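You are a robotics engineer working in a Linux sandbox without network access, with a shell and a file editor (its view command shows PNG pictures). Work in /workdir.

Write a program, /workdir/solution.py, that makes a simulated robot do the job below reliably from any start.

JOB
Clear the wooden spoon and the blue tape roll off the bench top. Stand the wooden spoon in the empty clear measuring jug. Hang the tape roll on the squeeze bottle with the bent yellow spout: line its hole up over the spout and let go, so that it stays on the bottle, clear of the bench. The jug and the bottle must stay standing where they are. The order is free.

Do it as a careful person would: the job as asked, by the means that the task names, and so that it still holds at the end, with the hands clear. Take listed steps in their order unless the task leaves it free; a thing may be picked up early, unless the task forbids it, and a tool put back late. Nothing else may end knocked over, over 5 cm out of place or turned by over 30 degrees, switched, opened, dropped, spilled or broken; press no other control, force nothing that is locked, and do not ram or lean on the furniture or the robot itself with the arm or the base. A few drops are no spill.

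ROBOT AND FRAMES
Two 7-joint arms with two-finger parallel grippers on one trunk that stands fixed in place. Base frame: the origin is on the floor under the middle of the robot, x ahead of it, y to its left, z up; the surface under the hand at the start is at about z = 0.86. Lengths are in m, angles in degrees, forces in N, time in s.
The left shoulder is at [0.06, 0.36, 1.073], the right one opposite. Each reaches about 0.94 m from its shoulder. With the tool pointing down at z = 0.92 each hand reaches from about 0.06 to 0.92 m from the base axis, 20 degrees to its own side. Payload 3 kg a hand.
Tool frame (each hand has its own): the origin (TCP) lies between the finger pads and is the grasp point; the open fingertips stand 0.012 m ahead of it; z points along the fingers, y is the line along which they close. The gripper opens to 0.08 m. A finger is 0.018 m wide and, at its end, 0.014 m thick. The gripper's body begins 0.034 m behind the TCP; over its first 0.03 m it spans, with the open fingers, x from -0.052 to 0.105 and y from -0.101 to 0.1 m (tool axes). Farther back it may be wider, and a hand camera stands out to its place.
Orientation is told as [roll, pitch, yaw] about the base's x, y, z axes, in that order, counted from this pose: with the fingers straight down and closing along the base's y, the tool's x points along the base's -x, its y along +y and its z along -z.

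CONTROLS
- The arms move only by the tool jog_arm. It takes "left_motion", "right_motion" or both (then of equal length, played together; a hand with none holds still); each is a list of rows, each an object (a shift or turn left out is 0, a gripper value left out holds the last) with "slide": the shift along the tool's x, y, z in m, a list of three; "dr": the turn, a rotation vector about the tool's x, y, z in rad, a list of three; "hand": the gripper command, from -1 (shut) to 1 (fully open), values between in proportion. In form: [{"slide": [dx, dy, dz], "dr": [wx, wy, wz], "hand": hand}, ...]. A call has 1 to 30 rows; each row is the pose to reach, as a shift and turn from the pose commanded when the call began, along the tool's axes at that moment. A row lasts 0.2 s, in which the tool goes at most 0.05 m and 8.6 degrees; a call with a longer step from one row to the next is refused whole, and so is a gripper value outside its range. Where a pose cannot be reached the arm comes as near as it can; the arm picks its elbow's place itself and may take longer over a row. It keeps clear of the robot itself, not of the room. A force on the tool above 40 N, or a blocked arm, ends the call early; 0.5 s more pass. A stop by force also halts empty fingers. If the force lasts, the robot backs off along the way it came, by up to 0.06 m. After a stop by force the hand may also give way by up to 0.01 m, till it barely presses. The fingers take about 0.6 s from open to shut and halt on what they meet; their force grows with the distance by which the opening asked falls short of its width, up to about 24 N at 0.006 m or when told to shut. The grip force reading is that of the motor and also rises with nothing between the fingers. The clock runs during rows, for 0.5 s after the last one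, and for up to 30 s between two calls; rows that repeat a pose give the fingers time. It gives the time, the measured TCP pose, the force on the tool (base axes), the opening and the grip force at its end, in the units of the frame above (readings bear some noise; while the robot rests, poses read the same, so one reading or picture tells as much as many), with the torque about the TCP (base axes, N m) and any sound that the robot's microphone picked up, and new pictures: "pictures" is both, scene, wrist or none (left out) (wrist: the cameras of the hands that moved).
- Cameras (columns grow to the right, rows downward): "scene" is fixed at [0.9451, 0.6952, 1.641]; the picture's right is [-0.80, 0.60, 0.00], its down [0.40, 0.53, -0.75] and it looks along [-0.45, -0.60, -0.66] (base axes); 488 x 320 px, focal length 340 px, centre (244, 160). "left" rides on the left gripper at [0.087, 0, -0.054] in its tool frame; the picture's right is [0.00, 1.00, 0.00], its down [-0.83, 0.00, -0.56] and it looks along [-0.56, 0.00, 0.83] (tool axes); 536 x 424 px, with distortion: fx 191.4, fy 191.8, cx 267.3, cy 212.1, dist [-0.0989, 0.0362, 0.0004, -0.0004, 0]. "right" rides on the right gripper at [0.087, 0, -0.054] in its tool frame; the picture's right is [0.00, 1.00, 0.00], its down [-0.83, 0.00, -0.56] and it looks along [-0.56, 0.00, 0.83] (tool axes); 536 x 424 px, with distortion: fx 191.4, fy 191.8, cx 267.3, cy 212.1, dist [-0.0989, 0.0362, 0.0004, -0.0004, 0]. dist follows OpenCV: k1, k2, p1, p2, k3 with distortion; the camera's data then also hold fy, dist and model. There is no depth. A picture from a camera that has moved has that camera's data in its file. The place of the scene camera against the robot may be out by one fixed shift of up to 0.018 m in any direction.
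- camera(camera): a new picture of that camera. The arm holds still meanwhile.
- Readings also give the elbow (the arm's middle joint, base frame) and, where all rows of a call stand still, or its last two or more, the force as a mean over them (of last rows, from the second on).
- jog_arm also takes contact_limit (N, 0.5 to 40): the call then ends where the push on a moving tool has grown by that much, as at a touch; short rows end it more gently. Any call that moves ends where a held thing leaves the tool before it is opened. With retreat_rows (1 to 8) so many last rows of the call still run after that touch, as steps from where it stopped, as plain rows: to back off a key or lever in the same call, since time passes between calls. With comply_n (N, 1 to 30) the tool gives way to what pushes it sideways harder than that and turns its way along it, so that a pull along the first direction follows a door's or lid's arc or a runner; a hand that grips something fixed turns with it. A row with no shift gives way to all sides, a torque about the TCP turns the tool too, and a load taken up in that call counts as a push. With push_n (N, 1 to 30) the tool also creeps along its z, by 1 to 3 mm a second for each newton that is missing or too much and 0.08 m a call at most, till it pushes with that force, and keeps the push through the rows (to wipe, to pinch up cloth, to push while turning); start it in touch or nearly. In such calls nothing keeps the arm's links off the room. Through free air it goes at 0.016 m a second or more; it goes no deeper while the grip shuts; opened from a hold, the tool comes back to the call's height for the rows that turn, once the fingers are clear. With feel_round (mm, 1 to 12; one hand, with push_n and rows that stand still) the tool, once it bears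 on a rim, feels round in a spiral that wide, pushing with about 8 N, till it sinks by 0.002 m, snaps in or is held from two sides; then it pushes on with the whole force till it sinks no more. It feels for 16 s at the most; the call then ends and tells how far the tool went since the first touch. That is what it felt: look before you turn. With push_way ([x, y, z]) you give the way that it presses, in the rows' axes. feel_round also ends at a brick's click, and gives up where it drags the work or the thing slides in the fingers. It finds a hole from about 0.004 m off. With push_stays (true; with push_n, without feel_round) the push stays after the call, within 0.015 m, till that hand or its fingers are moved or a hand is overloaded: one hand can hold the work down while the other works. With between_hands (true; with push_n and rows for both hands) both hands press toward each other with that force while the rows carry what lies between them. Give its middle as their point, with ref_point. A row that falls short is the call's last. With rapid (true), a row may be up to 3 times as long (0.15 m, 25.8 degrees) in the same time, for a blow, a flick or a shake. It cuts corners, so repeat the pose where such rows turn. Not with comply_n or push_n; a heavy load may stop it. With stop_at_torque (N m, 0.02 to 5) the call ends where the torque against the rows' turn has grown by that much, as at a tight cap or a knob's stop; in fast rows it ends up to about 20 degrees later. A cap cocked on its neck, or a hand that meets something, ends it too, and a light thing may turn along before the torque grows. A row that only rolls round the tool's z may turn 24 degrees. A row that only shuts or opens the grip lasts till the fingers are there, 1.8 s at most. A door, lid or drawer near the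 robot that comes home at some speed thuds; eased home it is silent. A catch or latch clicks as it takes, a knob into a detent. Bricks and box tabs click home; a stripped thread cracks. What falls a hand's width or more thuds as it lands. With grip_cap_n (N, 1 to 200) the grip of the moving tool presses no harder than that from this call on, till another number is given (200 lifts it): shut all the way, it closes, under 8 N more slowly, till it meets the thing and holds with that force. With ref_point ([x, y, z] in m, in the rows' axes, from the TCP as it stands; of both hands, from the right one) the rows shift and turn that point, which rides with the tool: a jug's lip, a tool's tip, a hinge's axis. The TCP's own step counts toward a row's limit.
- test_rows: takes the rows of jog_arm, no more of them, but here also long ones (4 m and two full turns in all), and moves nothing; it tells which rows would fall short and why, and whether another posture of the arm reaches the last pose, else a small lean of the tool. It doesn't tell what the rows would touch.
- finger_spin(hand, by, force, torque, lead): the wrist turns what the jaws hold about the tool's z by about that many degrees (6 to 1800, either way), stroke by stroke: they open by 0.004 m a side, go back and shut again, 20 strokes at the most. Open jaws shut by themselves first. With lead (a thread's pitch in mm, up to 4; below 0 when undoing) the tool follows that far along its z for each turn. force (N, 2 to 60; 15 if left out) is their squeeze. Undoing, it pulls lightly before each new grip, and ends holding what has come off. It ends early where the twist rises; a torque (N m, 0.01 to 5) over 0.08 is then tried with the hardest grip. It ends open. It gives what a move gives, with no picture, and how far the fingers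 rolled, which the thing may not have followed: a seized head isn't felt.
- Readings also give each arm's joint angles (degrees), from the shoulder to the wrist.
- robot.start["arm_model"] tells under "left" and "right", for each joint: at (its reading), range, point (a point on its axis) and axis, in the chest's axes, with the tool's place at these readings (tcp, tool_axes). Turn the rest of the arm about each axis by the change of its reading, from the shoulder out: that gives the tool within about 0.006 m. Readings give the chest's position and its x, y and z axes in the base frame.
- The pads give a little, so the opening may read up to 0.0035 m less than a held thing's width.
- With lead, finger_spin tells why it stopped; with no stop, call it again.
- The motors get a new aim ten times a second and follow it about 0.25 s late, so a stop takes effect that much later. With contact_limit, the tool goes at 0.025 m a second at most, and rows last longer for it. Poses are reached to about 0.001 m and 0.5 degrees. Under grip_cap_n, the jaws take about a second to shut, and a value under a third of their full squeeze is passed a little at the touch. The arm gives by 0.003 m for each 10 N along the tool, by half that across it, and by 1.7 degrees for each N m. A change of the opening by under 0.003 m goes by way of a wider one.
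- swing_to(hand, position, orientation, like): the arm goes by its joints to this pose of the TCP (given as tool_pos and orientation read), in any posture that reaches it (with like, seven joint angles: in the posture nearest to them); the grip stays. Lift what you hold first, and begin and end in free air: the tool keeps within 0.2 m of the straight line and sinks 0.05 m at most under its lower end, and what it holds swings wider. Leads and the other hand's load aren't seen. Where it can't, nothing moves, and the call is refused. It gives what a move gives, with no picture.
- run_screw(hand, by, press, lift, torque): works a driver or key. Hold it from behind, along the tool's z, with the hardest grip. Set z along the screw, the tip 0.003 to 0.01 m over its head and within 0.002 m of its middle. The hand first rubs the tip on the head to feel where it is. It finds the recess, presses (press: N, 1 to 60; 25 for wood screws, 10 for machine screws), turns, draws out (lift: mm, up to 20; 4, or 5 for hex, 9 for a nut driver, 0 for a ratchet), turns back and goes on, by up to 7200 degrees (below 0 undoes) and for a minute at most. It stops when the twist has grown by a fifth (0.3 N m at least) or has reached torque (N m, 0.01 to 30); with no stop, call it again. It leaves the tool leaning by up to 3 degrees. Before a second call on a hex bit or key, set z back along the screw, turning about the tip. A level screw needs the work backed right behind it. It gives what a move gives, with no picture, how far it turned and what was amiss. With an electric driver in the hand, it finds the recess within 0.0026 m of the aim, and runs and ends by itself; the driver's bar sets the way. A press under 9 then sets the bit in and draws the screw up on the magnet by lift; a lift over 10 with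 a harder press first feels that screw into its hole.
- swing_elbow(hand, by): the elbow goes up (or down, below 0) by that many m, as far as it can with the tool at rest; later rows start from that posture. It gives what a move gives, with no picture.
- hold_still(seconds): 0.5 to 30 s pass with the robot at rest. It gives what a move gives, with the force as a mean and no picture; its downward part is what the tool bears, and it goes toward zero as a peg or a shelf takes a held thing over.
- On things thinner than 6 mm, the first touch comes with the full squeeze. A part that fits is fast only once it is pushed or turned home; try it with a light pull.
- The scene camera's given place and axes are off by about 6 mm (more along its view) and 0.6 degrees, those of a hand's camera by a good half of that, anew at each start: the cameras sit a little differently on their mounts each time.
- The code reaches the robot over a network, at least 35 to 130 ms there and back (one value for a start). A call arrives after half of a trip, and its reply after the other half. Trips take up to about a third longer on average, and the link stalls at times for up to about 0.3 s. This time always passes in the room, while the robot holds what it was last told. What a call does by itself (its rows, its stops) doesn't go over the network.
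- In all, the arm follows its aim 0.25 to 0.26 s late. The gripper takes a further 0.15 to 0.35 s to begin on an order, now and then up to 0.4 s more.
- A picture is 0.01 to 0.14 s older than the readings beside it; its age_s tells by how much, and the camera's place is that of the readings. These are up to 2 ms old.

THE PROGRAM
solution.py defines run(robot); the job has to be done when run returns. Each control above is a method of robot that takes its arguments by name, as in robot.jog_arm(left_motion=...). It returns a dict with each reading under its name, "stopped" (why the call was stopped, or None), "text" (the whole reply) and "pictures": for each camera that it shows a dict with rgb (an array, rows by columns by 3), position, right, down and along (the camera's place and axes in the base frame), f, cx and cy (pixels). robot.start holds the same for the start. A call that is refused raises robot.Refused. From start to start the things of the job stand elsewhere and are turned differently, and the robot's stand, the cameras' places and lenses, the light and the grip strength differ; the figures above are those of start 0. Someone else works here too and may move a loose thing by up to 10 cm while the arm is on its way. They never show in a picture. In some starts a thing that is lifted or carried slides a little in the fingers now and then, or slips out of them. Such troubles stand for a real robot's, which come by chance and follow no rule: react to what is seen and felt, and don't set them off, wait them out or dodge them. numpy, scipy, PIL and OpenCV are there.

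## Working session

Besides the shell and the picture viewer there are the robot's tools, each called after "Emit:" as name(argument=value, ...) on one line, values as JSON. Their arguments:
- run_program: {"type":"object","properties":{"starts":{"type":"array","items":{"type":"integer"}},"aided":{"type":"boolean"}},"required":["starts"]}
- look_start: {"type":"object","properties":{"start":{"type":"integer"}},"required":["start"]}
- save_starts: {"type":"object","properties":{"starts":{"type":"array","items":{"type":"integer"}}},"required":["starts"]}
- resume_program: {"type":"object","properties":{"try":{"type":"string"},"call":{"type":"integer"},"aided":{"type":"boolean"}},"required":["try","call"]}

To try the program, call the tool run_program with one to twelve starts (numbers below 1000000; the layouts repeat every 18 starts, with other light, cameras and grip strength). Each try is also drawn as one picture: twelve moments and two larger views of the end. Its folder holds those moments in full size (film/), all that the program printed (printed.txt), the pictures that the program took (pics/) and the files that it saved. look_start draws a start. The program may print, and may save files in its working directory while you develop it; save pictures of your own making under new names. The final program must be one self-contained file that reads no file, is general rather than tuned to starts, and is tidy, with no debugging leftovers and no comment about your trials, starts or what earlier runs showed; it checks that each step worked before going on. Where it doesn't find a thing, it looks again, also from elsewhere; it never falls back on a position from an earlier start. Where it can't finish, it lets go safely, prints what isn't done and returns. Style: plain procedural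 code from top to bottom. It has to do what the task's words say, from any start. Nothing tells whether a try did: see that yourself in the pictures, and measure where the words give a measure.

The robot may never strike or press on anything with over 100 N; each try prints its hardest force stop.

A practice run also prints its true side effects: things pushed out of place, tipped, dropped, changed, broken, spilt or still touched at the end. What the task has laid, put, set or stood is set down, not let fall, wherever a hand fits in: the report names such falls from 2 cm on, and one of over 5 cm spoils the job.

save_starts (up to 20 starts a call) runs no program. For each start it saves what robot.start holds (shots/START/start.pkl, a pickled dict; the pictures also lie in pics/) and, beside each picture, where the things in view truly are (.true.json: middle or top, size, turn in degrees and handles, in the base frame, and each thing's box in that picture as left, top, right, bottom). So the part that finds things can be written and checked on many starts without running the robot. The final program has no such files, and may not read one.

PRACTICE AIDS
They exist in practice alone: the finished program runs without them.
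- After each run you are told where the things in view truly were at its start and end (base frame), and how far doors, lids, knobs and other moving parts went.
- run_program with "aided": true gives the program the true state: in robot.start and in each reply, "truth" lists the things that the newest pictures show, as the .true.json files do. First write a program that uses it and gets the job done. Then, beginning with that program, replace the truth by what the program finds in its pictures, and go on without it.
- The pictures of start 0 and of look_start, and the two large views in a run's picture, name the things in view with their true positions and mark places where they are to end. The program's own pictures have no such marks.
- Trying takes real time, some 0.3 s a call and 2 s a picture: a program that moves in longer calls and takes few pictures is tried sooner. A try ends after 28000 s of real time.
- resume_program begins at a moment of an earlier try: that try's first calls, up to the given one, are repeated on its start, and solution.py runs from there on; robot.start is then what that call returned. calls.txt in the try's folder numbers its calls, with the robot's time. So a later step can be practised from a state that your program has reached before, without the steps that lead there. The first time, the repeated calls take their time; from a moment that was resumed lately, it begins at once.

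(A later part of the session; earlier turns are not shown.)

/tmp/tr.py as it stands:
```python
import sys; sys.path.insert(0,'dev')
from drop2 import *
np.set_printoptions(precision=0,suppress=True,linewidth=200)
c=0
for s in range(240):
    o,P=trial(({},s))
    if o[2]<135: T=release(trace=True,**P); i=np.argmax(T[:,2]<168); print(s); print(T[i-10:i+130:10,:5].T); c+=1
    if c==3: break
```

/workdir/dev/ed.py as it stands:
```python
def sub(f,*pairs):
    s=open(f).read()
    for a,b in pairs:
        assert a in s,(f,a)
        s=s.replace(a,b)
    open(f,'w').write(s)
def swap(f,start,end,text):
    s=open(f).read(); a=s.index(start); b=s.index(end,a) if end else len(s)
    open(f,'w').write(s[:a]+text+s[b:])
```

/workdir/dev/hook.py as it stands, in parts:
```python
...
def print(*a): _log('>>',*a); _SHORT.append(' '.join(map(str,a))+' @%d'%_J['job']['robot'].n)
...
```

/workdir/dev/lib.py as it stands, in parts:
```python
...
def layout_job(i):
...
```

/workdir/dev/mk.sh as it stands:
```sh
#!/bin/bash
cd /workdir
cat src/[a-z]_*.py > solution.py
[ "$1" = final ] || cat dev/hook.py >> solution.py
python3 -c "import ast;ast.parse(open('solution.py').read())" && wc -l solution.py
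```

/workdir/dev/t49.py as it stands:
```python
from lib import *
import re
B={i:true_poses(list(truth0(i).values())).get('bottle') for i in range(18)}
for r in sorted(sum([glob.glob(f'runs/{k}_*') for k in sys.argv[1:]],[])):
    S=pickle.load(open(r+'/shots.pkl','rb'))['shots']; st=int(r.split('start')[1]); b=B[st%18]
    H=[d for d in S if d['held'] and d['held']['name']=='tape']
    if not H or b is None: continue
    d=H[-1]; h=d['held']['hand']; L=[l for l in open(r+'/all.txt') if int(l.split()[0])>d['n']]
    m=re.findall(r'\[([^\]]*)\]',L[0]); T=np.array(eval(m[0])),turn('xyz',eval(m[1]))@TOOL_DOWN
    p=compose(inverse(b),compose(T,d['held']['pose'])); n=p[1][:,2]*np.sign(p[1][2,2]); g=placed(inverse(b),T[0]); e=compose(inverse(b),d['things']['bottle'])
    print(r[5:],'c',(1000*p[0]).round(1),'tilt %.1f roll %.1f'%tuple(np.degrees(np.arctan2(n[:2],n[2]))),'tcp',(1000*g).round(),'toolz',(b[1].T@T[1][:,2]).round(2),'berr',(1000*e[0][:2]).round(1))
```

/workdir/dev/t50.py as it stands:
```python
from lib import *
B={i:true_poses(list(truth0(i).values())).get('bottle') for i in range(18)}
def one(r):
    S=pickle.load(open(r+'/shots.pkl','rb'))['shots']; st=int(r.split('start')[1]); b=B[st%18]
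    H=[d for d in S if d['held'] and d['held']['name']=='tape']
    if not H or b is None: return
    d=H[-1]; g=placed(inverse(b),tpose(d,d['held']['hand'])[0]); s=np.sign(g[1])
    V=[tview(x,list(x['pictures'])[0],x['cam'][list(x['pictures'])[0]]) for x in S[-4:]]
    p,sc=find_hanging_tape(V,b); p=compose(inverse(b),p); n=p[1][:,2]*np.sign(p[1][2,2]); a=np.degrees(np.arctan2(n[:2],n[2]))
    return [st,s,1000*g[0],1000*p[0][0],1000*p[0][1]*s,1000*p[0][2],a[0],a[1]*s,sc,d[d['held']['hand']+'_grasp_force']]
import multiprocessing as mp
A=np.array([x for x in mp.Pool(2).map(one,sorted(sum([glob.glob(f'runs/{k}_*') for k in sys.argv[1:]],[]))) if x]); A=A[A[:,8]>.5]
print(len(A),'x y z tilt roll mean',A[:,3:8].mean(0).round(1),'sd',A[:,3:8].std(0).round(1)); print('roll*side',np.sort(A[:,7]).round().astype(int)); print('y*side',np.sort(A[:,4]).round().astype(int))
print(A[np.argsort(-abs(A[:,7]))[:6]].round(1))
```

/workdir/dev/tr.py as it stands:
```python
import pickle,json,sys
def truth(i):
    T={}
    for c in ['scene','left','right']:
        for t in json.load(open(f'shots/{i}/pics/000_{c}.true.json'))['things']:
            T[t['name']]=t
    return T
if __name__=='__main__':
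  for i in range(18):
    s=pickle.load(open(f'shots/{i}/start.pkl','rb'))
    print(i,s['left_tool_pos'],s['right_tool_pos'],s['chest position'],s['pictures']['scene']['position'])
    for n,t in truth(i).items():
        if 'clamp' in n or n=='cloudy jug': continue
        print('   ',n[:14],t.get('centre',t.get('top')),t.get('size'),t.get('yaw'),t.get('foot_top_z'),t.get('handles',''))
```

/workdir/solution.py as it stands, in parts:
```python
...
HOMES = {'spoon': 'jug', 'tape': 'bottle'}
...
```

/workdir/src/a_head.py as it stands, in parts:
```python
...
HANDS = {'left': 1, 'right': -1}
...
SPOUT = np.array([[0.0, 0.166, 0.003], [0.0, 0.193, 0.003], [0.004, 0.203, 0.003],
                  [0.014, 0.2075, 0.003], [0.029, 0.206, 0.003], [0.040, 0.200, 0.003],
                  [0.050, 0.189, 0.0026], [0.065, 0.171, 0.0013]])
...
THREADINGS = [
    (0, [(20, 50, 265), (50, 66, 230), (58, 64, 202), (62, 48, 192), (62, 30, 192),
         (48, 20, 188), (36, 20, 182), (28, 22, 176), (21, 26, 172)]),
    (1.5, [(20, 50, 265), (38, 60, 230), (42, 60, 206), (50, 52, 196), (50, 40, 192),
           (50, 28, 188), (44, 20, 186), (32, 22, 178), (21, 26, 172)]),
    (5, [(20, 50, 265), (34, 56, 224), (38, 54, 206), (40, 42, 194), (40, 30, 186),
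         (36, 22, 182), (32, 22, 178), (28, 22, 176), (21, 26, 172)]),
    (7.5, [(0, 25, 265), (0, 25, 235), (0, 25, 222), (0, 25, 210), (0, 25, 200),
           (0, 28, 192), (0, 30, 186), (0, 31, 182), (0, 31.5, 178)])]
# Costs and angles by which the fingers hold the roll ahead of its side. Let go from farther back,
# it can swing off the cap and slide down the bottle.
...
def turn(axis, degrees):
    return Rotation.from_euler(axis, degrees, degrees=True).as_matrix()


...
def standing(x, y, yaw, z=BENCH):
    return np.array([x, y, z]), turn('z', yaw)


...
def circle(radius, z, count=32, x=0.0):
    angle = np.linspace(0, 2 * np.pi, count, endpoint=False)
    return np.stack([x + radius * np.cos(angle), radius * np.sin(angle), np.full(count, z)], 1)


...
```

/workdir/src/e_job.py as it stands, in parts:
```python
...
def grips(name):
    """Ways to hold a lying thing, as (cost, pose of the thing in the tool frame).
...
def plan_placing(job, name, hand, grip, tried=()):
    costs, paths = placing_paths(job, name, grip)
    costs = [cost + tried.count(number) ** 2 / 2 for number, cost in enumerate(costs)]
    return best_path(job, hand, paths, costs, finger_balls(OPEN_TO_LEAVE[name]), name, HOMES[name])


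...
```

```bash
cd /workdir && cat dev/drop3.py; ls dev
```

```text
import sys; sys.path.insert(0,'dev')
from drop2 import *
import itertools
SP=np.array([np.interp(np.arange(0,7.01,.05),range(8),c) for c in SPOUT.T]).T; PTS=np.vstack([np.c_[SP[:,0],0*SP[:,0],SP[:,1]],ring(.0212,.164,48),ring(.0212,.143,48),ring(.01,.166,24)]); RAD=np.r_[SP[:,2],np.zeros(120)]
def boxd(P,lo,hi): q=np.maximum(np.array(lo)-P,P-np.array(hi)); return np.linalg.norm(np.maximum(q,0),axis=1)+np.minimum(q.max(1),0)
def clear(x=25,z=172,tilt=24,y=0,roll=0,spin=0,lean=20,**k):
    c=np.array([x,y,z])/1000; M=turn('x',roll)@turn('y',tilt); L=(PTS-c)@M
    a=(boxd(np.c_[np.hypot(L[:,0],L[:,1]),L[:,2]],(.038,-.0095),(.0597,.0095))-RAD)
    Mg=M@turn('z',spin); T=Mg@turn('y',-lean)@np.diag([-1,1,-1.]); L=(PTS-c-Mg@[0,.0485,.008])@T
    b=(boxd(L,(-.021,-.1,-.1),(.021,.1,-.034))-RAD).min()
    return 1000*a[:60].min(),1000*a[60:141].min(),1000*a[141:].min(),1000*b
if __name__=='__main__':
    pool=mp.Pool(2)
    for a in sys.argv[2:]:
        k=eval('dict(%s)'%a); print('%-40s'%a,'stem %.1f tip %.1f cap %.1f body %.1f'%clear(**k),rate({'noise':1.5,**k},int(sys.argv[1]),pool),flush=True)
a.png
base.py
col.py
drop.py
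drop2.py
drop3.py
ed.py
exp1.py
exp2.py
exp3.py
exp4.py
geo.py
hook.py
lib.py
m_left0.png
m_left1.png
m_right0.png
m_right1.png
m_scene0.png
m_scene1.png
mk.sh
mont.py
plan.py
plan2.py
plan3.py
plan4.py
t1.py
t10.py
t11.py
t12.py
t13.py
t14.py
t15.py
t16.py
t17.py
t18.py
t19.py
t2.py
t20.py
t21.py
t22.py
t23.py
t24.py
t25.py
t26.py
t27.py
t28.py
t29.py
t3.py
t30.py
t31.py
t32.py
t33.py
t34.py
t35.py
t36.py
t37.py
t38.py
t39.py
t4.py
t40.py
t41.py
t42.py
t43.py
t44.py
t45.py
t46.py
t47.py
t48.py
t49.py
t5.py
t50.py
t51.py
t52.py
t53.py
t54.py
t55.py
t56.py
t57.py
t58.py
t59.py
t6.py
t60.py
t61.py
t62.py
t63.py
t64.py
t65.py
t7.py
t8.py
t9.py
tr.py
x_rel.py
x_rel2.py
x_rel3.py
```

```bash
cd /workdir && cat > dev/t66.py <<'E'
from lib import *
from scipy import ndimage
SP=np.array([np.interp(np.arange(0,7.01,.1),range(8),c) for c in SPOUT.T]).T
ring=lambda r,z,n:circle(r,z,n)
PTS=np.vstack([np.c_[SP[:,0],0*SP[:,0],SP[:,1]],ring(.0212,.164,24),ring(.0212,.143,24)]); RAD=np.r_[SP[:,2],np.zeros(48)]
def boxd(P,lo,hi): q=np.maximum(np.array(lo)-P,P-np.array(hi)); return np.linalg.norm(np.maximum(q,0),axis=-1)+np.minimum(q.max(-1),0)
def clr(t,x,z):
    c=np.stack(np.broadcast_arrays(x,0,z),-1)/1000; L=(PTS-c[...,None,:])@turn('y',t)
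    a=boxd(np.stack([np.hypot(L[...,0],L[...,1]),L[...,2]],-1),(.038,-.0095),(.0597,.0095))-RAD
    return 1000*a.min(-1)
if __name__=='__main__':
    T=np.arange(0,41,1.); X=np.arange(18,62,.5); Z=np.arange(168,235,1.)
    C=np.array([clr(t,X[:,None],Z[None]) for t in T])
    for tm in (21,24,28,32,36,40):
        for c in np.arange(4,0,-.1):
            lab,_=ndimage.label((C>c)&(T[:,None,None]<=tm),np.ones((3,3,3)))
            g=lab[21,np.argmin(abs(X-26)),4]
            if g and (lab[:,:,-1]==g).any(): print(tm,'%.1f'%c); break
    print('goal',clr(21,np.array(26.),np.array(172.)))
    for t in (0,4,8,12,15,18,21,24,28):
        print(t,' '.join('%d:%.1f/%.1f'%(z,X[C[t,:30,z-168].argmax()],C[t,:30,z-168].max()) for z in (170,172,174,176,178,180,182,184,186,190,195)))
E
OMP_NUM_THREADS=1 python3 dev/t66.py
```

```text
21 2.3
24 2.3
28 2.3
32 2.3
36 2.3
40 2.3
goal 2.4508704572713187
0 170:25.0/-3.5 172:27.0/-1.5 174:29.0/0.5 176:31.0/2.5 178:31.5/3.2 180:31.5/3.2 182:31.5/3.4 184:31.0/4.0 186:30.5/4.5 190:29.0/6.0 195:27.5/7.5
4 170:28.0/-0.8 172:31.0/1.0 174:31.5/2.8 176:31.5/2.8 178:31.5/2.7 180:31.5/2.7 182:31.5/2.5 184:31.5/2.5 186:31.5/3.1 190:30.0/4.6 195:28.5/6.4
8 170:31.0/1.5 172:30.5/2.4 174:31.0/2.4 176:31.0/2.3 178:31.0/2.1 180:31.5/2.0 182:31.5/2.0 184:32.0/2.1 186:32.0/2.0 190:31.5/3.4 195:30.0/5.3
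12 170:30.0/2.2 172:30.0/2.3 174:30.0/1.8 176:30.5/1.7 178:31.0/1.6 180:31.0/1.6 182:31.5/1.6 184:32.0/1.7 186:32.5/1.8 190:32.5/1.9 195:31.5/4.1
15 170:18.0/2.3 172:29.5/1.8 174:29.5/1.6 176:30.0/1.6 178:30.5/1.6 180:31.0/1.5 182:31.5/1.5 184:32.0/1.5 186:32.5/1.4 190:32.5/0.4 195:32.5/3.1
18 170:18.0/4.7 172:18.0/2.8 174:29.0/1.5 176:29.5/1.4 178:30.5/1.4 180:31.0/1.5 182:31.5/1.4 184:32.5/1.3 186:32.5/1.2 190:32.5/-0.1 195:32.5/1.2
21 170:18.0/7.0 172:18.0/5.1 174:18.0/3.2 176:18.0/1.4 178:30.0/1.5 180:31.0/1.4 182:31.5/1.5 184:32.5/1.4 186:32.5/1.0 190:32.5/-0.5 195:32.5/-0.3
24 170:18.0/9.2 172:18.0/7.4 174:18.0/5.6 176:18.0/3.7 178:18.0/1.9 180:30.5/1.5 182:31.5/1.3 184:32.0/1.3 186:32.5/0.9 190:32.5/-0.7 195:32.5/-2.1
28 170:18.0/8.6 172:18.0/9.2 174:18.0/8.6 176:18.0/6.9 178:18.0/5.1 180:18.0/3.3 182:18.0/1.6 184:32.0/1.4 186:32.5/1.0 190:32.5/-0.9 195:32.5/-3.3
```

```bash
cd /workdir && python3 - <<'E'
exec(open('dev/ed.py').read())
sub('src/a_head.py',("""    (7.5, [(0, 25, 265), (0, 25, 235), (0, 25, 222), (0, 25, 210), (0, 25, 200),
           (0, 28, 192), (0, 30, 186), (0, 31, 182), (0, 31.5, 178)])]
""","""    (8, [(0, 25, 265), (0, 25, 225), (0, 28, 196), (0, 31, 184), (2, 31.5, 177),
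         (8, 30.5, 172), (12, 30, 170.5), (17, 27.5, 170), (21, 26, 172)])]
"""))
E
bash dev/mk.sh; head -12 dev/lib.py; cat > dev/t67.py <<'E'
from t66 import *
import lib
for c,rows in THREADINGS:
    print(c,[round(min(float(clr(p[0],np.array(p[1]),np.array(p[2]))) for p in np.linspace(a,b,12)),1) for a,b in zip(rows,rows[1:])])
TH=list(THREADINGS)
def one(a):
    x,y,yaw=a; job=layout_job(1); job['things']['bottle']=standing(x,y,yaw); job['things'].pop('tape'); out=[]
    for name,th in(('tilted',TH[:3]),('level',TH[3:])):
        lib.THREADINGS=th
        G=[g for c,g in grips('tape')]
        C=[(plan_placing(job,'tape',h,g)[:2],h,k) for h in HANDS for k,g in enumerate(G)]; b=min(C,key=lambda c:c[0][0]); out.append('%s %.1f %s %d p%s n%d'%(name,b[0][0],b[1][0],b[2],b[0][1],sum(np.isfinite(c[0][0]) for c in C)))
    return a,out
import multiprocessing as mp
for a,o in mp.Pool(2).map(one,[(x,.18,yaw) for x in(.76,.78,.80) for yaw in(-60,-35,-10,15,40)],1): print(a,' | '.join(o))
E
time OMP_NUM_THREADS=1 python3 dev/t67.py
```

```text
1416 solution.py
import glob,pickle,sys,time
sys.path.insert(0,'/workdir/dev')
exec(''.join(open(f).read() for f in sorted(glob.glob('/workdir/src/[a-z]_*.py'))))
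from geo import save,hcat,vcat
from tr import truth as truth0
np.set_printoptions(precision=3,suppress=True,linewidth=170)
def tpose(r,h): return np.array(r[h+'_tool_pos']),turn('xyz',r[h+'_orientation'])@TOOL_DOWN
def tview(r,h,e=np.zeros(3)):
    v=make_view(r['pictures'][h]); v['rgb']=r['pictures'][h]['rgb']
    if h!='scene':
        T=tpose(r,h); v=moved_view(v,inverse(T)); v['position']=v['position']+e; blank(v,gripper_shapes(r[h+'_gripper_width'])); v=moved_view(v,T)
    return v
0 [27.5, 11.0, 9.7, 6.8, 10.6, 6.8, 5.0, 2.5]
1.5 [30.8, 14.9, 8.9, 4.5, 2.7, 6.7, 6.1, 2.5]
5 [26.7, 11.8, 3.3, 0.6, 0.9, 5.6, 5.0, 2.5]
8 [18.1, 7.0, 4.0, 2.8, 2.4, 2.2, 1.7, 2.1]
(0.76, 0.18, -60) tilted 3.9 r 5 p1 n4 | level 12.1 l 0 p0 n8
(0.76, 0.18, -35) tilted 9.2 l 5 p8 n1 | level 12.5 l 0 p0 n7
(0.76, 0.18, -10) tilted 12.5 l 11 p11 n2 | level 12.5 l 4 p0 n8
(0.76, 0.18, 15) tilted 7.5 l 11 p6 n2 | level 12.1 l 6 p0 n6
(0.76, 0.18, 40) tilted 4.1 l 11 p0 n4 | level 12.1 l 6 p0 n6
(0.78, 0.18, -60) tilted 4.5 r 5 p1 n3 | level 12.1 l 0 p0 n4
(0.78, 0.18, -35) tilted 10.5 l 5 p10 n1 | level 12.5 l 4 p0 n6
(0.78, 0.18, -10) tilted inf l 0 pNone n0 | level 13.0 l 4 p2 n4
(0.78, 0.18, 15) tilted 9.4 l 11 p8 n1 | level 12.7 l 6 p2 n5
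(0.78, 0.18, 40) tilted 4.1 l 11 p0 n2 | level 12.1 l 6 p0 n6
(0.8, 0.18, -60) tilted 6.0 l 5 p5 n2 | level 12.1 l 0 p0 n4
(0.8, 0.18, -35) tilted inf l 0 pNone n0 | level 12.5 l 4 p0 n3
(0.8, 0.18, -10) tilted inf l 0 pNone n0 | level 13.2 l 5 p2 n4
(0.8, 0.18, 15) tilted inf l 0 pNone n0 | level 12.7 l 10 p0 n3
(0.8, 0.18, 40) tilted 5.4 l 11 p0 n2 | level 12.1 l 6 p0 n4
real	0m36.003s
user	1m3.698s
sys	0m3.141s
```

```bash
cd /workdir && bash dev/mk.sh && cat >> solution.py <<'E'
THREADINGS=THREADINGS[3:]; HOMES={'tape':'bottle'}
E
```

```text
1416 solution.py
```

Emit:
run_program(starts=[3078,3079,3080,3082,3084,3085,3087,3088,3090,3092,3093,3094], aided=true)

```text
start 3078: the program ran to its end; ended at 174 s after 72 calls; force stops 0; side effects: none; picture: runs/052_start3078/film.png
truly, at the start (base frame, m): wooden spoon middle [0.586, -0.191, 0.868], turned 11.0 degrees; cloudy jug top [0.621, -0.419, 0.864], turned -107.0 degrees; masking tape roll middle [0.638, 0.416, 0.869], turned -83.0 degrees; wash bottle middle [0.575, 0.171, 0.965], turned 80.0 degrees; cloudy measuring jug middle [0.625, -0.406, 0.915], turned -107.0 degrees
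truly, at the end (base frame, m): wooden spoon middle [0.586, -0.191, 0.868], turned 11.0 degrees; masking tape roll middle [0.58, 0.169, 1.004], turned 163.0 degrees; wash bottle middle [0.575, 0.171, 0.965], turned 80.0 degrees
truly, parts that move: upright clamp handle slides from 0 (shut) to -43 (open) mm: 0 at the start, 0 to 0 on the way, 0 at the end; upright clamp screw turns from 0 (shut) to 3700 (open) degrees: 7.3 at the start, 7.3 to 7.3 on the way, 7.3 at the end; upright clamp pad slides from -58 (shut) to 42 (open) mm: 0.1 at the start, 0.1 to 0.1 on the way, 0.1 at the end; dispenser trigger turns from 0 (shut) to 8 (open) degrees: -0 at the start, -0 to -0 on the way, -0 at the end; upper belt switch turns from -50 (shut) to 50 (open) degrees: 0 at the start, 0 to 0 on the way, 0 at the end; lower belt switch turns from -50 (shut) to 50 (open) degrees: 0 at the start, 0 to 0 on the way, 0 at the end; belt speed switch turns from -45 (shut) to 45 (open) degrees: -45 at the start, -45 to -45 on the way, -45 at the end
Setback: the tape has been moved @19
Done: the tape is at the bottle. @72

start 3079: the program ran to its end; ended at 173 s after 72 calls; force stops 0; side effects: none; picture: runs/052_start3079/film.png
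truly, at the start (base frame, m): wooden spoon middle [0.783, -0.043, 0.868], turned -97.0 degrees; cloudy jug top [0.607, -0.212, 0.864], turned 15.0 degrees; masking tape roll middle [0.611, 0.215, 0.869], turned -138.0 degrees; wash bottle middle [0.779, 0.188, 0.965], turned -121.0 degrees; cloudy measuring jug middle [0.594, -0.215, 0.915], turned 15.0 degrees; upright clamp handle middle [0.957, 0.019, 1.062], slid to 0.0 (shut 0.0, open -0.043)
truly, at the end (base frame, m): wooden spoon middle [0.783, -0.043, 0.868], turned -97.0 degrees; masking tape roll middle [0.782, 0.188, 1.004], turned -95.0 degrees; wash bottle middle [0.779, 0.188, 0.965], turned -121.0 degrees
truly, parts that move: upright clamp handle slides from 0 (shut) to -43 (open) mm: 0 at the start, 0 to 0 on the way, 0 at the end; upright clamp screw turns from 0 (shut) to 3700 (open) degrees: 7.3 at the start, 7.3 to 7.3 on the way, 7.3 at the end; upper belt switch turns from -50 (shut) to 50 (open) degrees: 0 at the start, 0 to 0 on the way, 0 at the end; lower belt switch turns from -50 (shut) to 50 (open) degrees: 0 at the start, 0 to 0 on the way, 0 at the end; belt speed switch turns from -45 (shut) to 45 (open) degrees: -45 at the start, -45 to -45 on the way, -45 at the end; upright clamp pad slides from -58 (shut) to 42 (open) mm: 0.1 at the start, 0.1 to 0.1 on the way, 0.1 at the end
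Setback: the tape has been moved @20
Done: the tape is at the bottle. @72

start 3080: the program ran to its end; ended at 119 s after 51 calls; force stops 0; side effects: none; picture: runs/052_start3080/film.png
truly, at the start (base frame, m): wooden spoon middle [0.49, -0.005, 0.868], turned -75.0 degrees; cloudy jug top [0.5, -0.417, 0.864], turned -17.0 degrees; masking tape roll middle [0.534, 0.344, 0.869], turned 104.0 degrees; wash bottle middle [0.641, 0.177, 0.965], turned -95.0 degrees; upright clamp handle middle [0.807, 0.069, 1.062], slid to 0.0 (shut 0.0, open -0.043); cloudy measuring jug middle [0.487, -0.413, 0.915], turned -17.0 degrees
truly, at the end (base frame, m): wooden spoon middle [0.49, -0.005, 0.868], turned -75.0 degrees; cloudy jug top [0.5, -0.417, 0.864], turned -17.0 degrees; masking tape roll middle [0.644, 0.179, 1.004], turned 16.0 degrees; wash bottle middle [0.642, 0.177, 0.965], turned -96.0 degrees; cloudy measuring jug middle [0.487, -0.413, 0.915], turned -17.0 degrees
truly, parts that move: upright clamp handle slides from 0 (shut) to -43 (open) mm: 0 at the start, 0 to 0 on the way, 0 at the end; upright clamp screw turns from 0 (shut) to 3700 (open) degrees: 7.3 at the start, 7.3 to 7.3 on the way, 7.3 at the end; upright clamp pad slides from -58 (shut) to 42 (open) mm: 0.1 at the start, 0.1 to 0.1 on the way, 0.1 at the end; dispenser trigger turns from 0 (shut) to 8 (open) degrees: -0 at the start, -0 to -0 on the way, -0 at the end; upper belt switch turns from -50 (shut) to 50 (open) degrees: 0 at the start, 0 to 0 on the way, 0 at the end; lower belt switch turns from -50 (shut) to 50 (open) degrees: 0 at the start, 0 to 0 on the way, 0 at the end; belt speed switch turns from -45 (shut) to 45 (open) degrees: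 -45 at the start, -45 to -45 on the way, -45 at the end
Done: the tape is at the bottle. @51

start 3082: the program ran to its end; ended at 185 s after 74 calls; force stops 0; side effects: none; picture: runs/052_start3082/film.png
truly, at the start (base frame, m): wooden spoon middle [0.717, -0.019, 0.868], turned -48.0 degrees; cloudy jug top [0.68, -0.431, 0.864], turned -31.0 degrees; masking tape roll middle [0.621, 0.449, 0.869], turned -155.0 degrees; wash bottle middle [0.57, 0.29, 0.965], turned 62.0 degrees; cloudy measuring jug middle [0.669, -0.424, 0.915], turned -31.0 degrees
truly, at the end (base frame, m): wooden spoon middle [0.717, -0.019, 0.868], turned -48.0 degrees; masking tape roll middle [0.567, 0.29, 1.004], turned 50.0 degrees; wash bottle middle [0.57, 0.29, 0.965], turned 62.0 degrees
truly, parts that move: upright clamp handle slides from 0 (shut) to -43 (open) mm: 0 at the start, 0 to 0 on the way, 0 at the end; upright clamp screw turns from 0 (shut) to 3700 (open) degrees: 7.3 at the start, 7.3 to 7.3 on the way, 7.3 at the end; upper belt switch turns from -50 (shut) to 50 (open) degrees: 0 at the start, 0 to 0 on the way, 0 at the end; lower belt switch turns from -50 (shut) to 50 (open) degrees: 0 at the start, 0 to 0 on the way, 0 at the end; belt speed switch turns from -45 (shut) to 45 (open) degrees: -45 at the start, -45 to -45 on the way, -45 at the end; upright clamp pad slides from -58 (shut) to 42 (open) mm: 0.1 at the start, 0.1 to 0.1 on the way, 0.1 at the end
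Setback: the tape is not in the fingers @22
Done: the tape is at the bottle. @74

start 3084: the program ran to its end; ended at 167 s after 71 calls; force stops 0; side effects: none; picture: runs/052_start3084/film.png
truly, at the start (base frame, m): wooden spoon middle [0.628, -0.003, 0.868], turned 83.0 degrees; cloudy jug top [0.55, -0.426, 0.864], turned -151.0 degrees; masking tape roll middle [0.787, 0.382, 0.869], turned -171.0 degrees; wash bottle middle [0.73, 0.149, 0.965], turned -90.0 degrees; cloudy measuring jug middle [0.562, -0.42, 0.915], turned -151.0 degrees; upright clamp handle middle [0.907, 0.019, 1.062], slid to 0.0 (shut 0.0, open -0.043)
truly, at the end (base frame, m): wooden spoon middle [0.628, -0.003, 0.868], turned 83.0 degrees; cloudy jug top [0.55, -0.426, 0.864], turned -151.0 degrees; masking tape roll middle [0.729, 0.149, 1.004], turned -134.0 degrees; wash bottle middle [0.73, 0.149, 0.965], turned -90.0 degrees
truly, parts that move: upright clamp handle slides from 0 (shut) to -43 (open) mm: 0 at the start, 0 to 0 on the way, 0 at the end; upright clamp screw turns from 0 (shut) to 3700 (open) degrees: 7.3 at the start, 7.3 to 7.3 on the way, 7.3 at the end; upright clamp pad slides from -58 (shut) to 42 (open) mm: 0.1 at the start, 0.1 to 0.1 on the way, 0.1 at the end; dispenser trigger turns from 0 (shut) to 8 (open) degrees: -0 at the start, -0 to -0 on the way, -0 at the end; upper belt switch turns from -50 (shut) to 50 (open) degrees: 0 at the start, 0 to 0 on the way, 0 at the end; lower belt switch turns from -50 (shut) to 50 (open) degrees: 0 at the start, 0 to 0 on the way, 0 at the end; belt speed switch turns from -45 (shut) to 45 (open) degrees: -45 at the start, -45 to -45 on the way, -45 at the end
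Setback: the tape has been moved @20
Done: the tape is at the bottle. @71

start 3085: the program ran to its end; ended at 117 s after 51 calls; force stops 0; side effects: none; picture: runs/052_start3085/film.png
truly, at the start (base frame, m): wooden spoon middle [0.589, 0.099, 0.868], turned 113.0 degrees; cloudy jug top [0.751, -0.391, 0.864], turned 113.0 degrees; masking tape roll middle [0.862, 0.377, 0.869], turned -140.0 degrees; wash bottle middle [0.753, 0.163, 0.965], turned -179.0 degrees; cloudy measuring jug middle [0.756, -0.403, 0.915], turned 113.0 degrees
truly, at the end (base frame, m): wooden spoon middle [0.589, 0.099, 0.868], turned 113.0 degrees; cloudy jug top [0.751, -0.391, 0.864], turned 113.0 degrees; masking tape roll middle [0.755, 0.162, 1.004], turned 117.0 degrees; wash bottle middle [0.753, 0.163, 0.965], turned -179.0 degrees
truly, parts that move: upright clamp handle slides from 0 (shut) to -43 (open) mm: 0 at the start, 0 to 0 on the way, 0 at the end; upright clamp screw turns from 0 (shut) to 3700 (open) degrees: 7.3 at the start, 7.3 to 7.3 on the way, 7.3 at the end; upper belt switch turns from -50 (shut) to 50 (open) degrees: 0 at the start, 0 to 0 on the way, 0 at the end; lower belt switch turns from -50 (shut) to 50 (open) degrees: 0 at the start, 0 to 0 on the way, 0 at the end; belt speed switch turns from -45 (shut) to 45 (open) degrees: -45 at the start, -45 to -45 on the way, -45 at the end; upright clamp pad slides from -58 (shut) to 42 (open) mm: 0.1 at the start, 0.1 to 0.1 on the way, 0.1 at the end
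Done: the tape is at the bottle. @51

start 3087: the program ran to its end; ended at 114 s after 51 calls; force stops 0; side effects: none; picture: runs/052_start3087/film.png
truly, at the start (base frame, m): wooden spoon middle [0.653, -0.141, 0.868], turned -87.0 degrees; cloudy jug top [0.537, -0.403, 0.864], turned -92.0 degrees; masking tape roll middle [0.654, 0.317, 0.869], turned 62.0 degrees; wash bottle middle [0.654, 0.162, 0.965], turned 180.0 degrees; cloudy measuring jug middle [0.537, -0.39, 0.915], turned -92.0 degrees; upright clamp handle middle [0.907, 0.019, 1.062], slid to 0.0 (shut 0.0, open -0.043)
truly, at the end (base frame, m): wooden spoon middle [0.653, -0.141, 0.868], turned -87.0 degrees; cloudy jug top [0.537, -0.403, 0.864], turned -92.0 degrees; masking tape roll middle [0.656, 0.164, 1.004], turned 42.0 degrees; wash bottle middle [0.654, 0.162, 0.965], turned 180.0 degrees
truly, parts that move: upright clamp handle slides from 0 (shut) to -43 (open) mm: 0 at the start, 0 to 0 on the way, 0 at the end; upright clamp screw turns from 0 (shut) to 3700 (open) degrees: 7.3 at the start, 7.3 to 7.3 on the way, 7.3 at the end; upright clamp pad slides from -58 (shut) to 42 (open) mm: 0.1 at the start, 0.1 to 0.1 on the way, 0.1 at the end; dispenser trigger turns from 0 (shut) to 8 (open) degrees: -0 at the start, -0 to -0 on the way, -0 at the end; upper belt switch turns from -50 (shut) to 50 (open) degrees: 0 at the start, 0 to 0 on the way, 0 at the end; lower belt switch turns from -50 (shut) to 50 (open) degrees: 0 at the start, 0 to 0 on the way, 0 at the end; belt speed switch turns from -45 (shut) to 45 (open) degrees: -45 at the start, -45 to -45 on the way, -45 at the end
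Done: the tape is at the bottle. @51

start 3088: the program ran to its end; ended at 181 s after 74 calls; force stops 0; side effects: none; picture: runs/052_start3088/film.png
truly, at the start (base frame, m): wooden spoon middle [0.601, 0.088, 0.868], turned -41.0 degrees; cloudy jug top [0.699, -0.253, 0.864], turned 79.0 degrees; masking tape roll middle [0.755, 0.367, 0.869], turned 148.0 degrees; wash bottle middle [0.78, 0.199, 0.965], turned -90.0 degrees; cloudy measuring jug middle [0.697, -0.266, 0.915], turned 79.0 degrees
truly, at the end (base frame, m): wooden spoon middle [0.601, 0.088, 0.868], turned -41.0 degrees; cloudy jug top [0.699, -0.253, 0.864], turned 79.0 degrees; masking tape roll middle [0.784, 0.2, 1.004], turned -166.0 degrees; wash bottle middle [0.78, 0.199, 0.965], turned -90.0 degrees
truly, parts that move: upright clamp handle slides from 0 (shut) to -43 (open) mm: 0 at the start, 0 to 0 on the way, 0 at the end; upright clamp screw turns from 0 (shut) to 3700 (open) degrees: 7.3 at the start, 7.3 to 7.3 on the way, 7.3 at the end; upper belt switch turns from -50 (shut) to 50 (open) degrees: 0 at the start, 0 to 0 on the way, 0 at the end; lower belt switch turns from -50 (shut) to 50 (open) degrees: 0 at the start, 0 to 0 on the way, 0 at the end; belt speed switch turns from -45 (shut) to 45 (open) degrees: -45 at the start, -45 to -45 on the way, -45 at the end; upright clamp pad slides from -58 (shut) to 42 (open) mm: 0.1 at the start, 0.1 to 0.1 on the way, 0.1 at the end
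Setback: the tape is not in the fingers @23
Done: the tape is at the bottle. @74

start 3090: the program ran to its end; ended at 238 s after 98 calls; force stops 0; side effects: none; picture: runs/052_start3090/film.png
truly, at the start (base frame, m): wooden spoon middle [0.648, -0.013, 0.868], turned -51.0 degrees; cloudy jug top [0.518, -0.356, 0.864], turned 155.0 degrees; masking tape roll middle [0.697, 0.393, 0.869], turned 9.0 degrees; wash bottle middle [0.557, 0.195, 0.965], turned 54.0 degrees; cloudy measuring jug middle [0.53, -0.362, 0.915], turned 155.0 degrees; upright clamp handle middle [0.907, 0.019, 1.062], slid to 0.0 (shut 0.0, open -0.043)
truly, at the end (base frame, m): wooden spoon middle [0.648, -0.013, 0.868], turned -51.0 degrees; masking tape roll middle [0.556, 0.195, 1.004], turned -145.0 degrees; wash bottle middle [0.557, 0.195, 0.965], turned 54.0 degrees
truly, parts that move: upright clamp handle slides from 0 (shut) to -43 (open) mm: 0 at the start, 0 to 0 on the way, 0 at the end; upright clamp screw turns from 0 (shut) to 3700 (open) degrees: 7.3 at the start, 7.3 to 7.3 on the way, 7.3 at the end; upright clamp pad slides from -58 (shut) to 42 (open) mm: 0.1 at the start, 0.1 to 0.1 on the way, 0.1 at the end; dispenser trigger turns from 0 (shut) to 8 (open) degrees: -0 at the start, -0 to -0 on the way, -0 at the end; upper belt switch turns from -50 (shut) to 50 (open) degrees: 0 at the start, 0 to 0 on the way, 0 at the end; lower belt switch turns from -50 (shut) to 50 (open) degrees: 0 at the start, 0 to 0 on the way, 0 at the end; belt speed switch turns from -45 (shut) to 45 (open) degrees: -45 at the start, -45 to -45 on the way, -45 at the end
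Setback: the tape has been moved @19
Setback: the tape is not in the fingers @44
Done: the tape is at the bottle. @98

start 3092: the program ran to its end; ended at 113 s after 51 calls; force stops 0; side effects: none; picture: runs/052_start3092/film.png
truly, at the start (base frame, m): wooden spoon middle [0.536, -0.118, 0.868], turned 136.0 degrees; cloudy jug top [0.583, -0.375, 0.864], turned -34.0 degrees; masking tape roll middle [0.673, 0.208, 0.869], turned -7.0 degrees; wash bottle middle [0.521, 0.346, 0.965], turned -45.0 degrees; cloudy measuring jug middle [0.572, -0.368, 0.915], turned -34.0 degrees; upright clamp handle middle [0.857, 0.069, 1.062], slid to 0.0 (shut 0.0, open -0.043)
truly, at the end (base frame, m): wooden spoon middle [0.536, -0.118, 0.868], turned 136.0 degrees; cloudy jug top [0.583, -0.375, 0.864], turned -34.0 degrees; masking tape roll middle [0.517, 0.344, 1.004], turned -31.0 degrees; wash bottle middle [0.521, 0.346, 0.965], turned -45.0 degrees
truly, parts that move: upright clamp handle slides from 0 (shut) to -43 (open) mm: 0 at the start, 0 to 0 on the way, 0 at the end; upright clamp screw turns from 0 (shut) to 3700 (open) degrees: 7.3 at the start, 7.3 to 7.3 on the way, 7.3 at the end; upright clamp pad slides from -58 (shut) to 42 (open) mm: 0.1 at the start, 0.1 to 0.1 on the way, 0.1 at the end; dispenser trigger turns from 0 (shut) to 8 (open) degrees: -0 at the start, -0 to -0 on the way, -0 at the end; upper belt switch turns from -50 (shut) to 50 (open) degrees: 0 at the start, 0 to 0 on the way, 0 at the end; lower belt switch turns from -50 (shut) to 50 (open) degrees: 0 at the start, 0 to 0 on the way, 0 at the end; belt speed switch turns from -45 (shut) to 45 (open) degrees: -45 at the start, -45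 to -45 on the way, -45 at the end; middle clamp screw turns from 0 (shut) to 3700 (open) degrees: 7.3 at the start, 7.3 to 7.3 on the way, 7.3 at the end
Done: the tape is at the bottle. @51

start 3093: the program ran to its end; ended at 172 s after 72 calls; force stops 0; side effects: none; picture: runs/052_start3093/film.png
truly, at the start (base frame, m): wooden spoon middle [0.61, 0.002, 0.868], turned -33.0 degrees; cloudy jug top [0.574, -0.263, 0.864], turned -70.0 degrees; masking tape roll middle [0.808, 0.465, 0.869], turned -53.0 degrees; wash bottle middle [0.598, 0.268, 0.965], turned -154.0 degrees; cloudy measuring jug middle [0.569, -0.251, 0.915], turned -70.0 degrees
truly, at the end (base frame, m): wooden spoon middle [0.61, 0.002, 0.868], turned -33.0 degrees; masking tape roll middle [0.6, 0.268, 1.004], turned 81.0 degrees; wash bottle middle [0.598, 0.268, 0.965], turned -154.0 degrees
truly, parts that move: upright clamp handle slides from 0 (shut) to -43 (open) mm: 0 at the start, 0 to 0 on the way, 0 at the end; upright clamp screw turns from 0 (shut) to 3700 (open) degrees: 7.3 at the start, 7.3 to 7.3 on the way, 7.3 at the end; upright clamp pad slides from -58 (shut) to 42 (open) mm: 0.1 at the start, 0.1 to 0.1 on the way, 0.1 at the end; dispenser trigger turns from 0 (shut) to 8 (open) degrees: -0 at the start, -0 to -0 on the way, -0 at the end; upper belt switch turns from -50 (shut) to 50 (open) degrees: 0 at the start, 0 to 0 on the way, 0 at the end; lower belt switch turns from -50 (shut) to 50 (open) degrees: 0 at the start, 0 to 0 on the way, 0 at the end; belt speed switch turns from -45 (shut) to 45 (open) degrees: -45 at the start, -45 to -45 on the way, -45 at the end
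Setback: the tape has been moved @19
Done: the tape is at the bottle. @72

start 3094: the program ran to its end; ended at 130 s after 54 calls; force stops 0; side effects: none; picture: runs/052_start3094/film.png
truly, at the start (base frame, m): wooden spoon middle [0.619, 0.064, 0.868], turned -4.0 degrees; cloudy jug top [0.718, -0.347, 0.864], turned 52.0 degrees; masking tape roll middle [0.865, 0.418, 0.869], turned 70.0 degrees; wash bottle middle [0.666, 0.359, 0.965], turned 167.0 degrees
truly, at the end (base frame, m): wooden spoon middle [0.619, 0.064, 0.868], turned -4.0 degrees; masking tape roll middle [0.668, 0.358, 1.004], turned -164.0 degrees; wash bottle middle [0.666, 0.359, 0.965], turned 167.0 degrees
truly, parts that move: upright clamp handle slides from 0 (shut) to -43 (open) mm: 0 at the start, 0 to 0 on the way, 0 at the end; upright clamp screw turns from 0 (shut) to 3700 (open) degrees: 7.3 at the start, 7.3 to 7.3 on the way, 7.3 at the end; upper belt switch turns from -50 (shut) to 50 (open) degrees: 0 at the start, 0 to 0 on the way, 0 at the end; lower belt switch turns from -50 (shut) to 50 (open) degrees: 0 at the start, 0 to 0 on the way, 0 at the end; belt speed switch turns from -45 (shut) to 45 (open) degrees: -45 at the start, -45 to -45 on the way, -45 at the end; upright clamp pad slides from -58 (shut) to 42 (open) mm: 0.1 at the start, 0.1 to 0.1 on the way, 0.1 at the end
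Done: the tape is at the bottle. @54
```

```bash
cd /workdir && OMP_NUM_THREADS=1 python3 dev/t49.py 052; OMP_NUM_THREADS=1 python3 dev/t50.py 052; cat > dev/t68.py <<'E'
from t66 import *
T=np.arange(26,63,2.); X=np.arange(16,70,.5); Z=np.arange(168,235,.5)
C=np.array([clr(t,X[:,None],Z[None]) for t in T])
for tm in (36,38,40,42,44,46,50):
    for c in np.arange(8,0,-.1):
        lab,_=ndimage.label((C>c)&(T[:,None,None]<=tm),np.ones((3,3,3)))
        g=lab[5,np.argmin(abs(X-20)),28]
        if g and (lab[:,:,-1]==g).any(): print(tm,'%.1f'%c); break
for t in (40,42,44):
    k=list(T).index(t); print(t,' '.join('%d:%.1f/%.1f'%(x,Z[C[k,int((x-16)*2),:70].argmax()],C[k,int((x-16)*2),:70].max()) for x in range(20,58,3)))
E
OMP_NUM_THREADS=1 python3 dev/t68.py; grep -h -A12 "plan tape" runs/049*/log.txt runs/050*/log.txt | grep "^place" | cut -c1-9 | sort | uniq -c; cat dev/t7.py
```

```text
052_start3078 c [ 25.2   1.9 173. ] tilt 21.4 roll 1.4 tcp [ 49.  47. 172.] toolz [-0.06 -0.18 -0.98] berr [-0.4 -0.2]
052_start3079 c [ 25.1   1.3 170.8] tilt 21.2 roll -0.4 tcp [ 51.  43. 171.] toolz [-0.16 -0.14 -0.98] berr [-0.2  1.3]
052_start3080 c [ 28.9  -0.7 171.6] tilt 24.8 roll -1.4 tcp [ 53.  40. 171.] toolz [-0.19 -0.1  -0.98] berr [ 2.7 -0.4]
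052_start3082 c [ 27.7  -0.3 172. ] tilt 21.0 roll 0.0 tcp [ 54.  42. 172.] toolz [-0.16 -0.12 -0.98] berr [ 0.8 -0.1]
052_start3084 c [ 26.9   0.4 172.6] tilt 21.2 roll 0.1 tcp [ 52.  43. 171.] toolz [-0.05 -0.17 -0.98] berr [ 0.4 -0.5]
052_start3085 c [ 27.7  -0.  172.7] tilt 21.4 roll -0.5 tcp [ 52.  43. 171.] toolz [-0.11 -0.17 -0.98] berr [ 1.6 -0.6]
052_start3087 c [ 26.7   0.3 172. ] tilt 20.9 roll 0.2 tcp [ 51.  44. 172.] toolz [-0.06 -0.17 -0.98] berr [ 0.6 -0.3]
052_start3088 c [ 28.4  -0.4 172.5] tilt 20.9 roll -0.0 tcp [ 54.  41. 173.] toolz [-0.11 -0.15 -0.98] berr [2. 0.]
052_start3090 c [ 27.8   0.7 171.4] tilt 21.1 roll 0.3 tcp [ 42.  46. 175.] toolz [-0.19 -0.06 -0.98] berr [ 1.1 -0.1]
052_start3092 c [ 28.7   1.1 173. ] tilt 21.4 roll 0.6 tcp [ 53. -41. 172.] toolz [-0.08  0.16 -0.98] berr [2.8 0.1]
052_start3093 c [ 24.8  -1.7 171.9] tilt 20.8 roll -0.3 tcp [ 49. -45. 171.] toolz [-0.04  0.18 -0.98] berr [-1. -1.]
052_start3094 c [ 27.6  -1.9 171.8] tilt 20.9 roll 0.4 tcp [ 43. -47. 176.] toolz [-0.25  0.03 -0.97] berr [ 1.2 -2.2]
12 x y z tilt roll mean [ 16.   -0.6 144.1  45.8  -1. ] sd [ 1.   3.1  1.1  1.1 10.3]
roll*side [-14 -14 -12 -10  -8  -2   1   4   5   7  10  20]
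y*side [-6 -5 -3 -2 -2 -1 -1  1  2  3  3  5]
[[3078.     1.    49.8   16.6    5.1  142.8   43.7   19.8    0.7   30.5]
 [3088.     1.    52.8   15.5   -5.1  145.5   45.9  -14.3    0.6   26.9]
 [3092.    -1.    52.9   18.    -5.7  143.3   45.9  -13.5    0.7   38. ]
 [3082.     1.    53.1   16.3   -3.1  143.7   46.3  -11.5    0.9   39.9]
 [3079.     1.    52.4   15.4   -1.9  143.5   46.3  -10.1    0.5   34.3]
 [3084.     1.    52.2   14.     2.6  143.9   44.5    9.8    0.7   38.8]]
36 1.5
38 1.7
40 2.0
42 2.2
44 2.6
46 3.1
50 4.6
40 20:182.5/9.3 23:182.5/7.3 26:183.0/5.1 29:183.5/3.3 32:185.5/2.2 35:189.0/2.1 38:191.5/2.7 41:194.0/3.5 44:196.0/4.3 47:198.5/5.2 50:200.5/7.0 53:202.5/9.5 56:202.5/9.8
42 20:183.5/10.0 23:183.5/7.8 26:184.0/5.6 29:184.5/3.8 32:185.5/2.5 35:189.0/2.4 38:191.0/3.1 41:193.5/3.8 44:195.5/4.7 47:197.5/5.5 50:199.0/6.9 53:201.0/8.9 56:202.5/11.0
44 20:184.5/10.6 23:184.5/8.5 26:184.5/6.3 29:185.0/4.5 32:186.0/3.0 35:188.5/2.9 38:190.5/3.4 41:193.0/4.2 44:195.0/4.9 47:197.0/5.7 50:198.0/7.2 53:199.5/8.6 56:201.0/10.8
     37 place 0 [
      8 place 10 
      2 place 11 
      3 place 2 [
      1 place 6 [
      1 place 8 [
from lib import *
def one(i):
    job=layout_job(i)
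    for n in('spoon','tape'):
        t0=time.time()
        try:
            hand,style,grip,num,q=plan_picking(job,n)[1]
        except (Impasse,KeyError) as e: print(i,e,flush=True); continue
        t=time.time()-t0
        paths=picking_paths(n,job['things'][n],grip); c1=best_path(job,hand,paths,np.zeros(len(paths)),np.zeros((0,4)),n)[0]
        c2,k,q2=plan_placing(job,n,hand,grip)
        print(i,n,hand,style,'pick %.1f'%c1,num,q.round(),'place %.1f'%c2,k,q2.round(),'%.1fs'%t,flush=True)
import multiprocessing as mp
mp.Pool(2).map(one,range(18),1)
```

```bash
cd /workdir && cat > dev/t69.py <<'E'
from t66 import *
def show(rows): print([round(min(float(clr(p[0],np.array(p[1]),np.array(p[2]))) for p in np.linspace(a,b,16)),1) for a,b in zip(rows,rows[1:])])
X=np.arange(16,70,.5); Z=np.arange(168,235,.5)
for t in (50,62):
    C=clr(t,X[:,None],Z[None]); print(t,' '.join('%d:%.1f/%.1f'%(x,Z[C[int((x-16)*2),:70].argmax()],C[int((x-16)*2),:70].max()) for x in range(20,58,3)))
show([(20,50,265),(34,56,224),(38,54,204),(40,42,195),(40,30,184),(36,22,182),(32,22,178),(28,22,176),(21,26,172)])
show([(20,50,265),(34,56,224),(38,54,204),(40,40,193.5),(40,30,184),(36,22,182),(32,22,178),(28,22,176),(21,26,172)])
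show([(20,50,265),(38,60,230),(42,60,206),(50,52,196),(50,40,190),(50,28,186),(44,20,186),(32,22,178),(21,26,172)])
show([(20,50,265),(38,60,230),(42,60,206),(50,52,196),(50,36,188),(50,28,186),(44,20,186),(32,22,178),(21,26,172)])
E
OMP_NUM_THREADS=1 python3 dev/t69.py
```

```text
50 20:187.5/12.8 23:187.5/10.7 26:187.0/8.6 29:187.0/6.7 32:187.5/5.3 35:188.0/4.6 38:190.0/4.8 41:191.5/5.3 44:193.5/6.0 47:194.5/7.1 50:195.5/8.3 53:196.5/9.5 56:197.5/10.6
62 20:192.5/12.5 23:192.0/15.0 26:191.0/14.2 29:190.5/12.4 32:190.0/10.9 35:190.0/9.5 38:190.0/8.8 41:190.0/8.6 44:190.5/9.4 47:191.0/10.2 50:192.0/11.1 53:192.5/12.1 56:193.0/13.0
[26.7, 9.8, 3.7, 1.9, 2.8, 5.6, 5.0, 2.5]
[26.7, 9.8, 3.1, 1.9, 2.8, 5.6, 5.0, 2.5]
[30.8, 14.9, 8.9, 4.4, 4.4, 6.6, 6.1, 2.5]
[30.8, 14.9, 8.9, 4.2, 4.2, 6.6, 6.1, 2.5]
```

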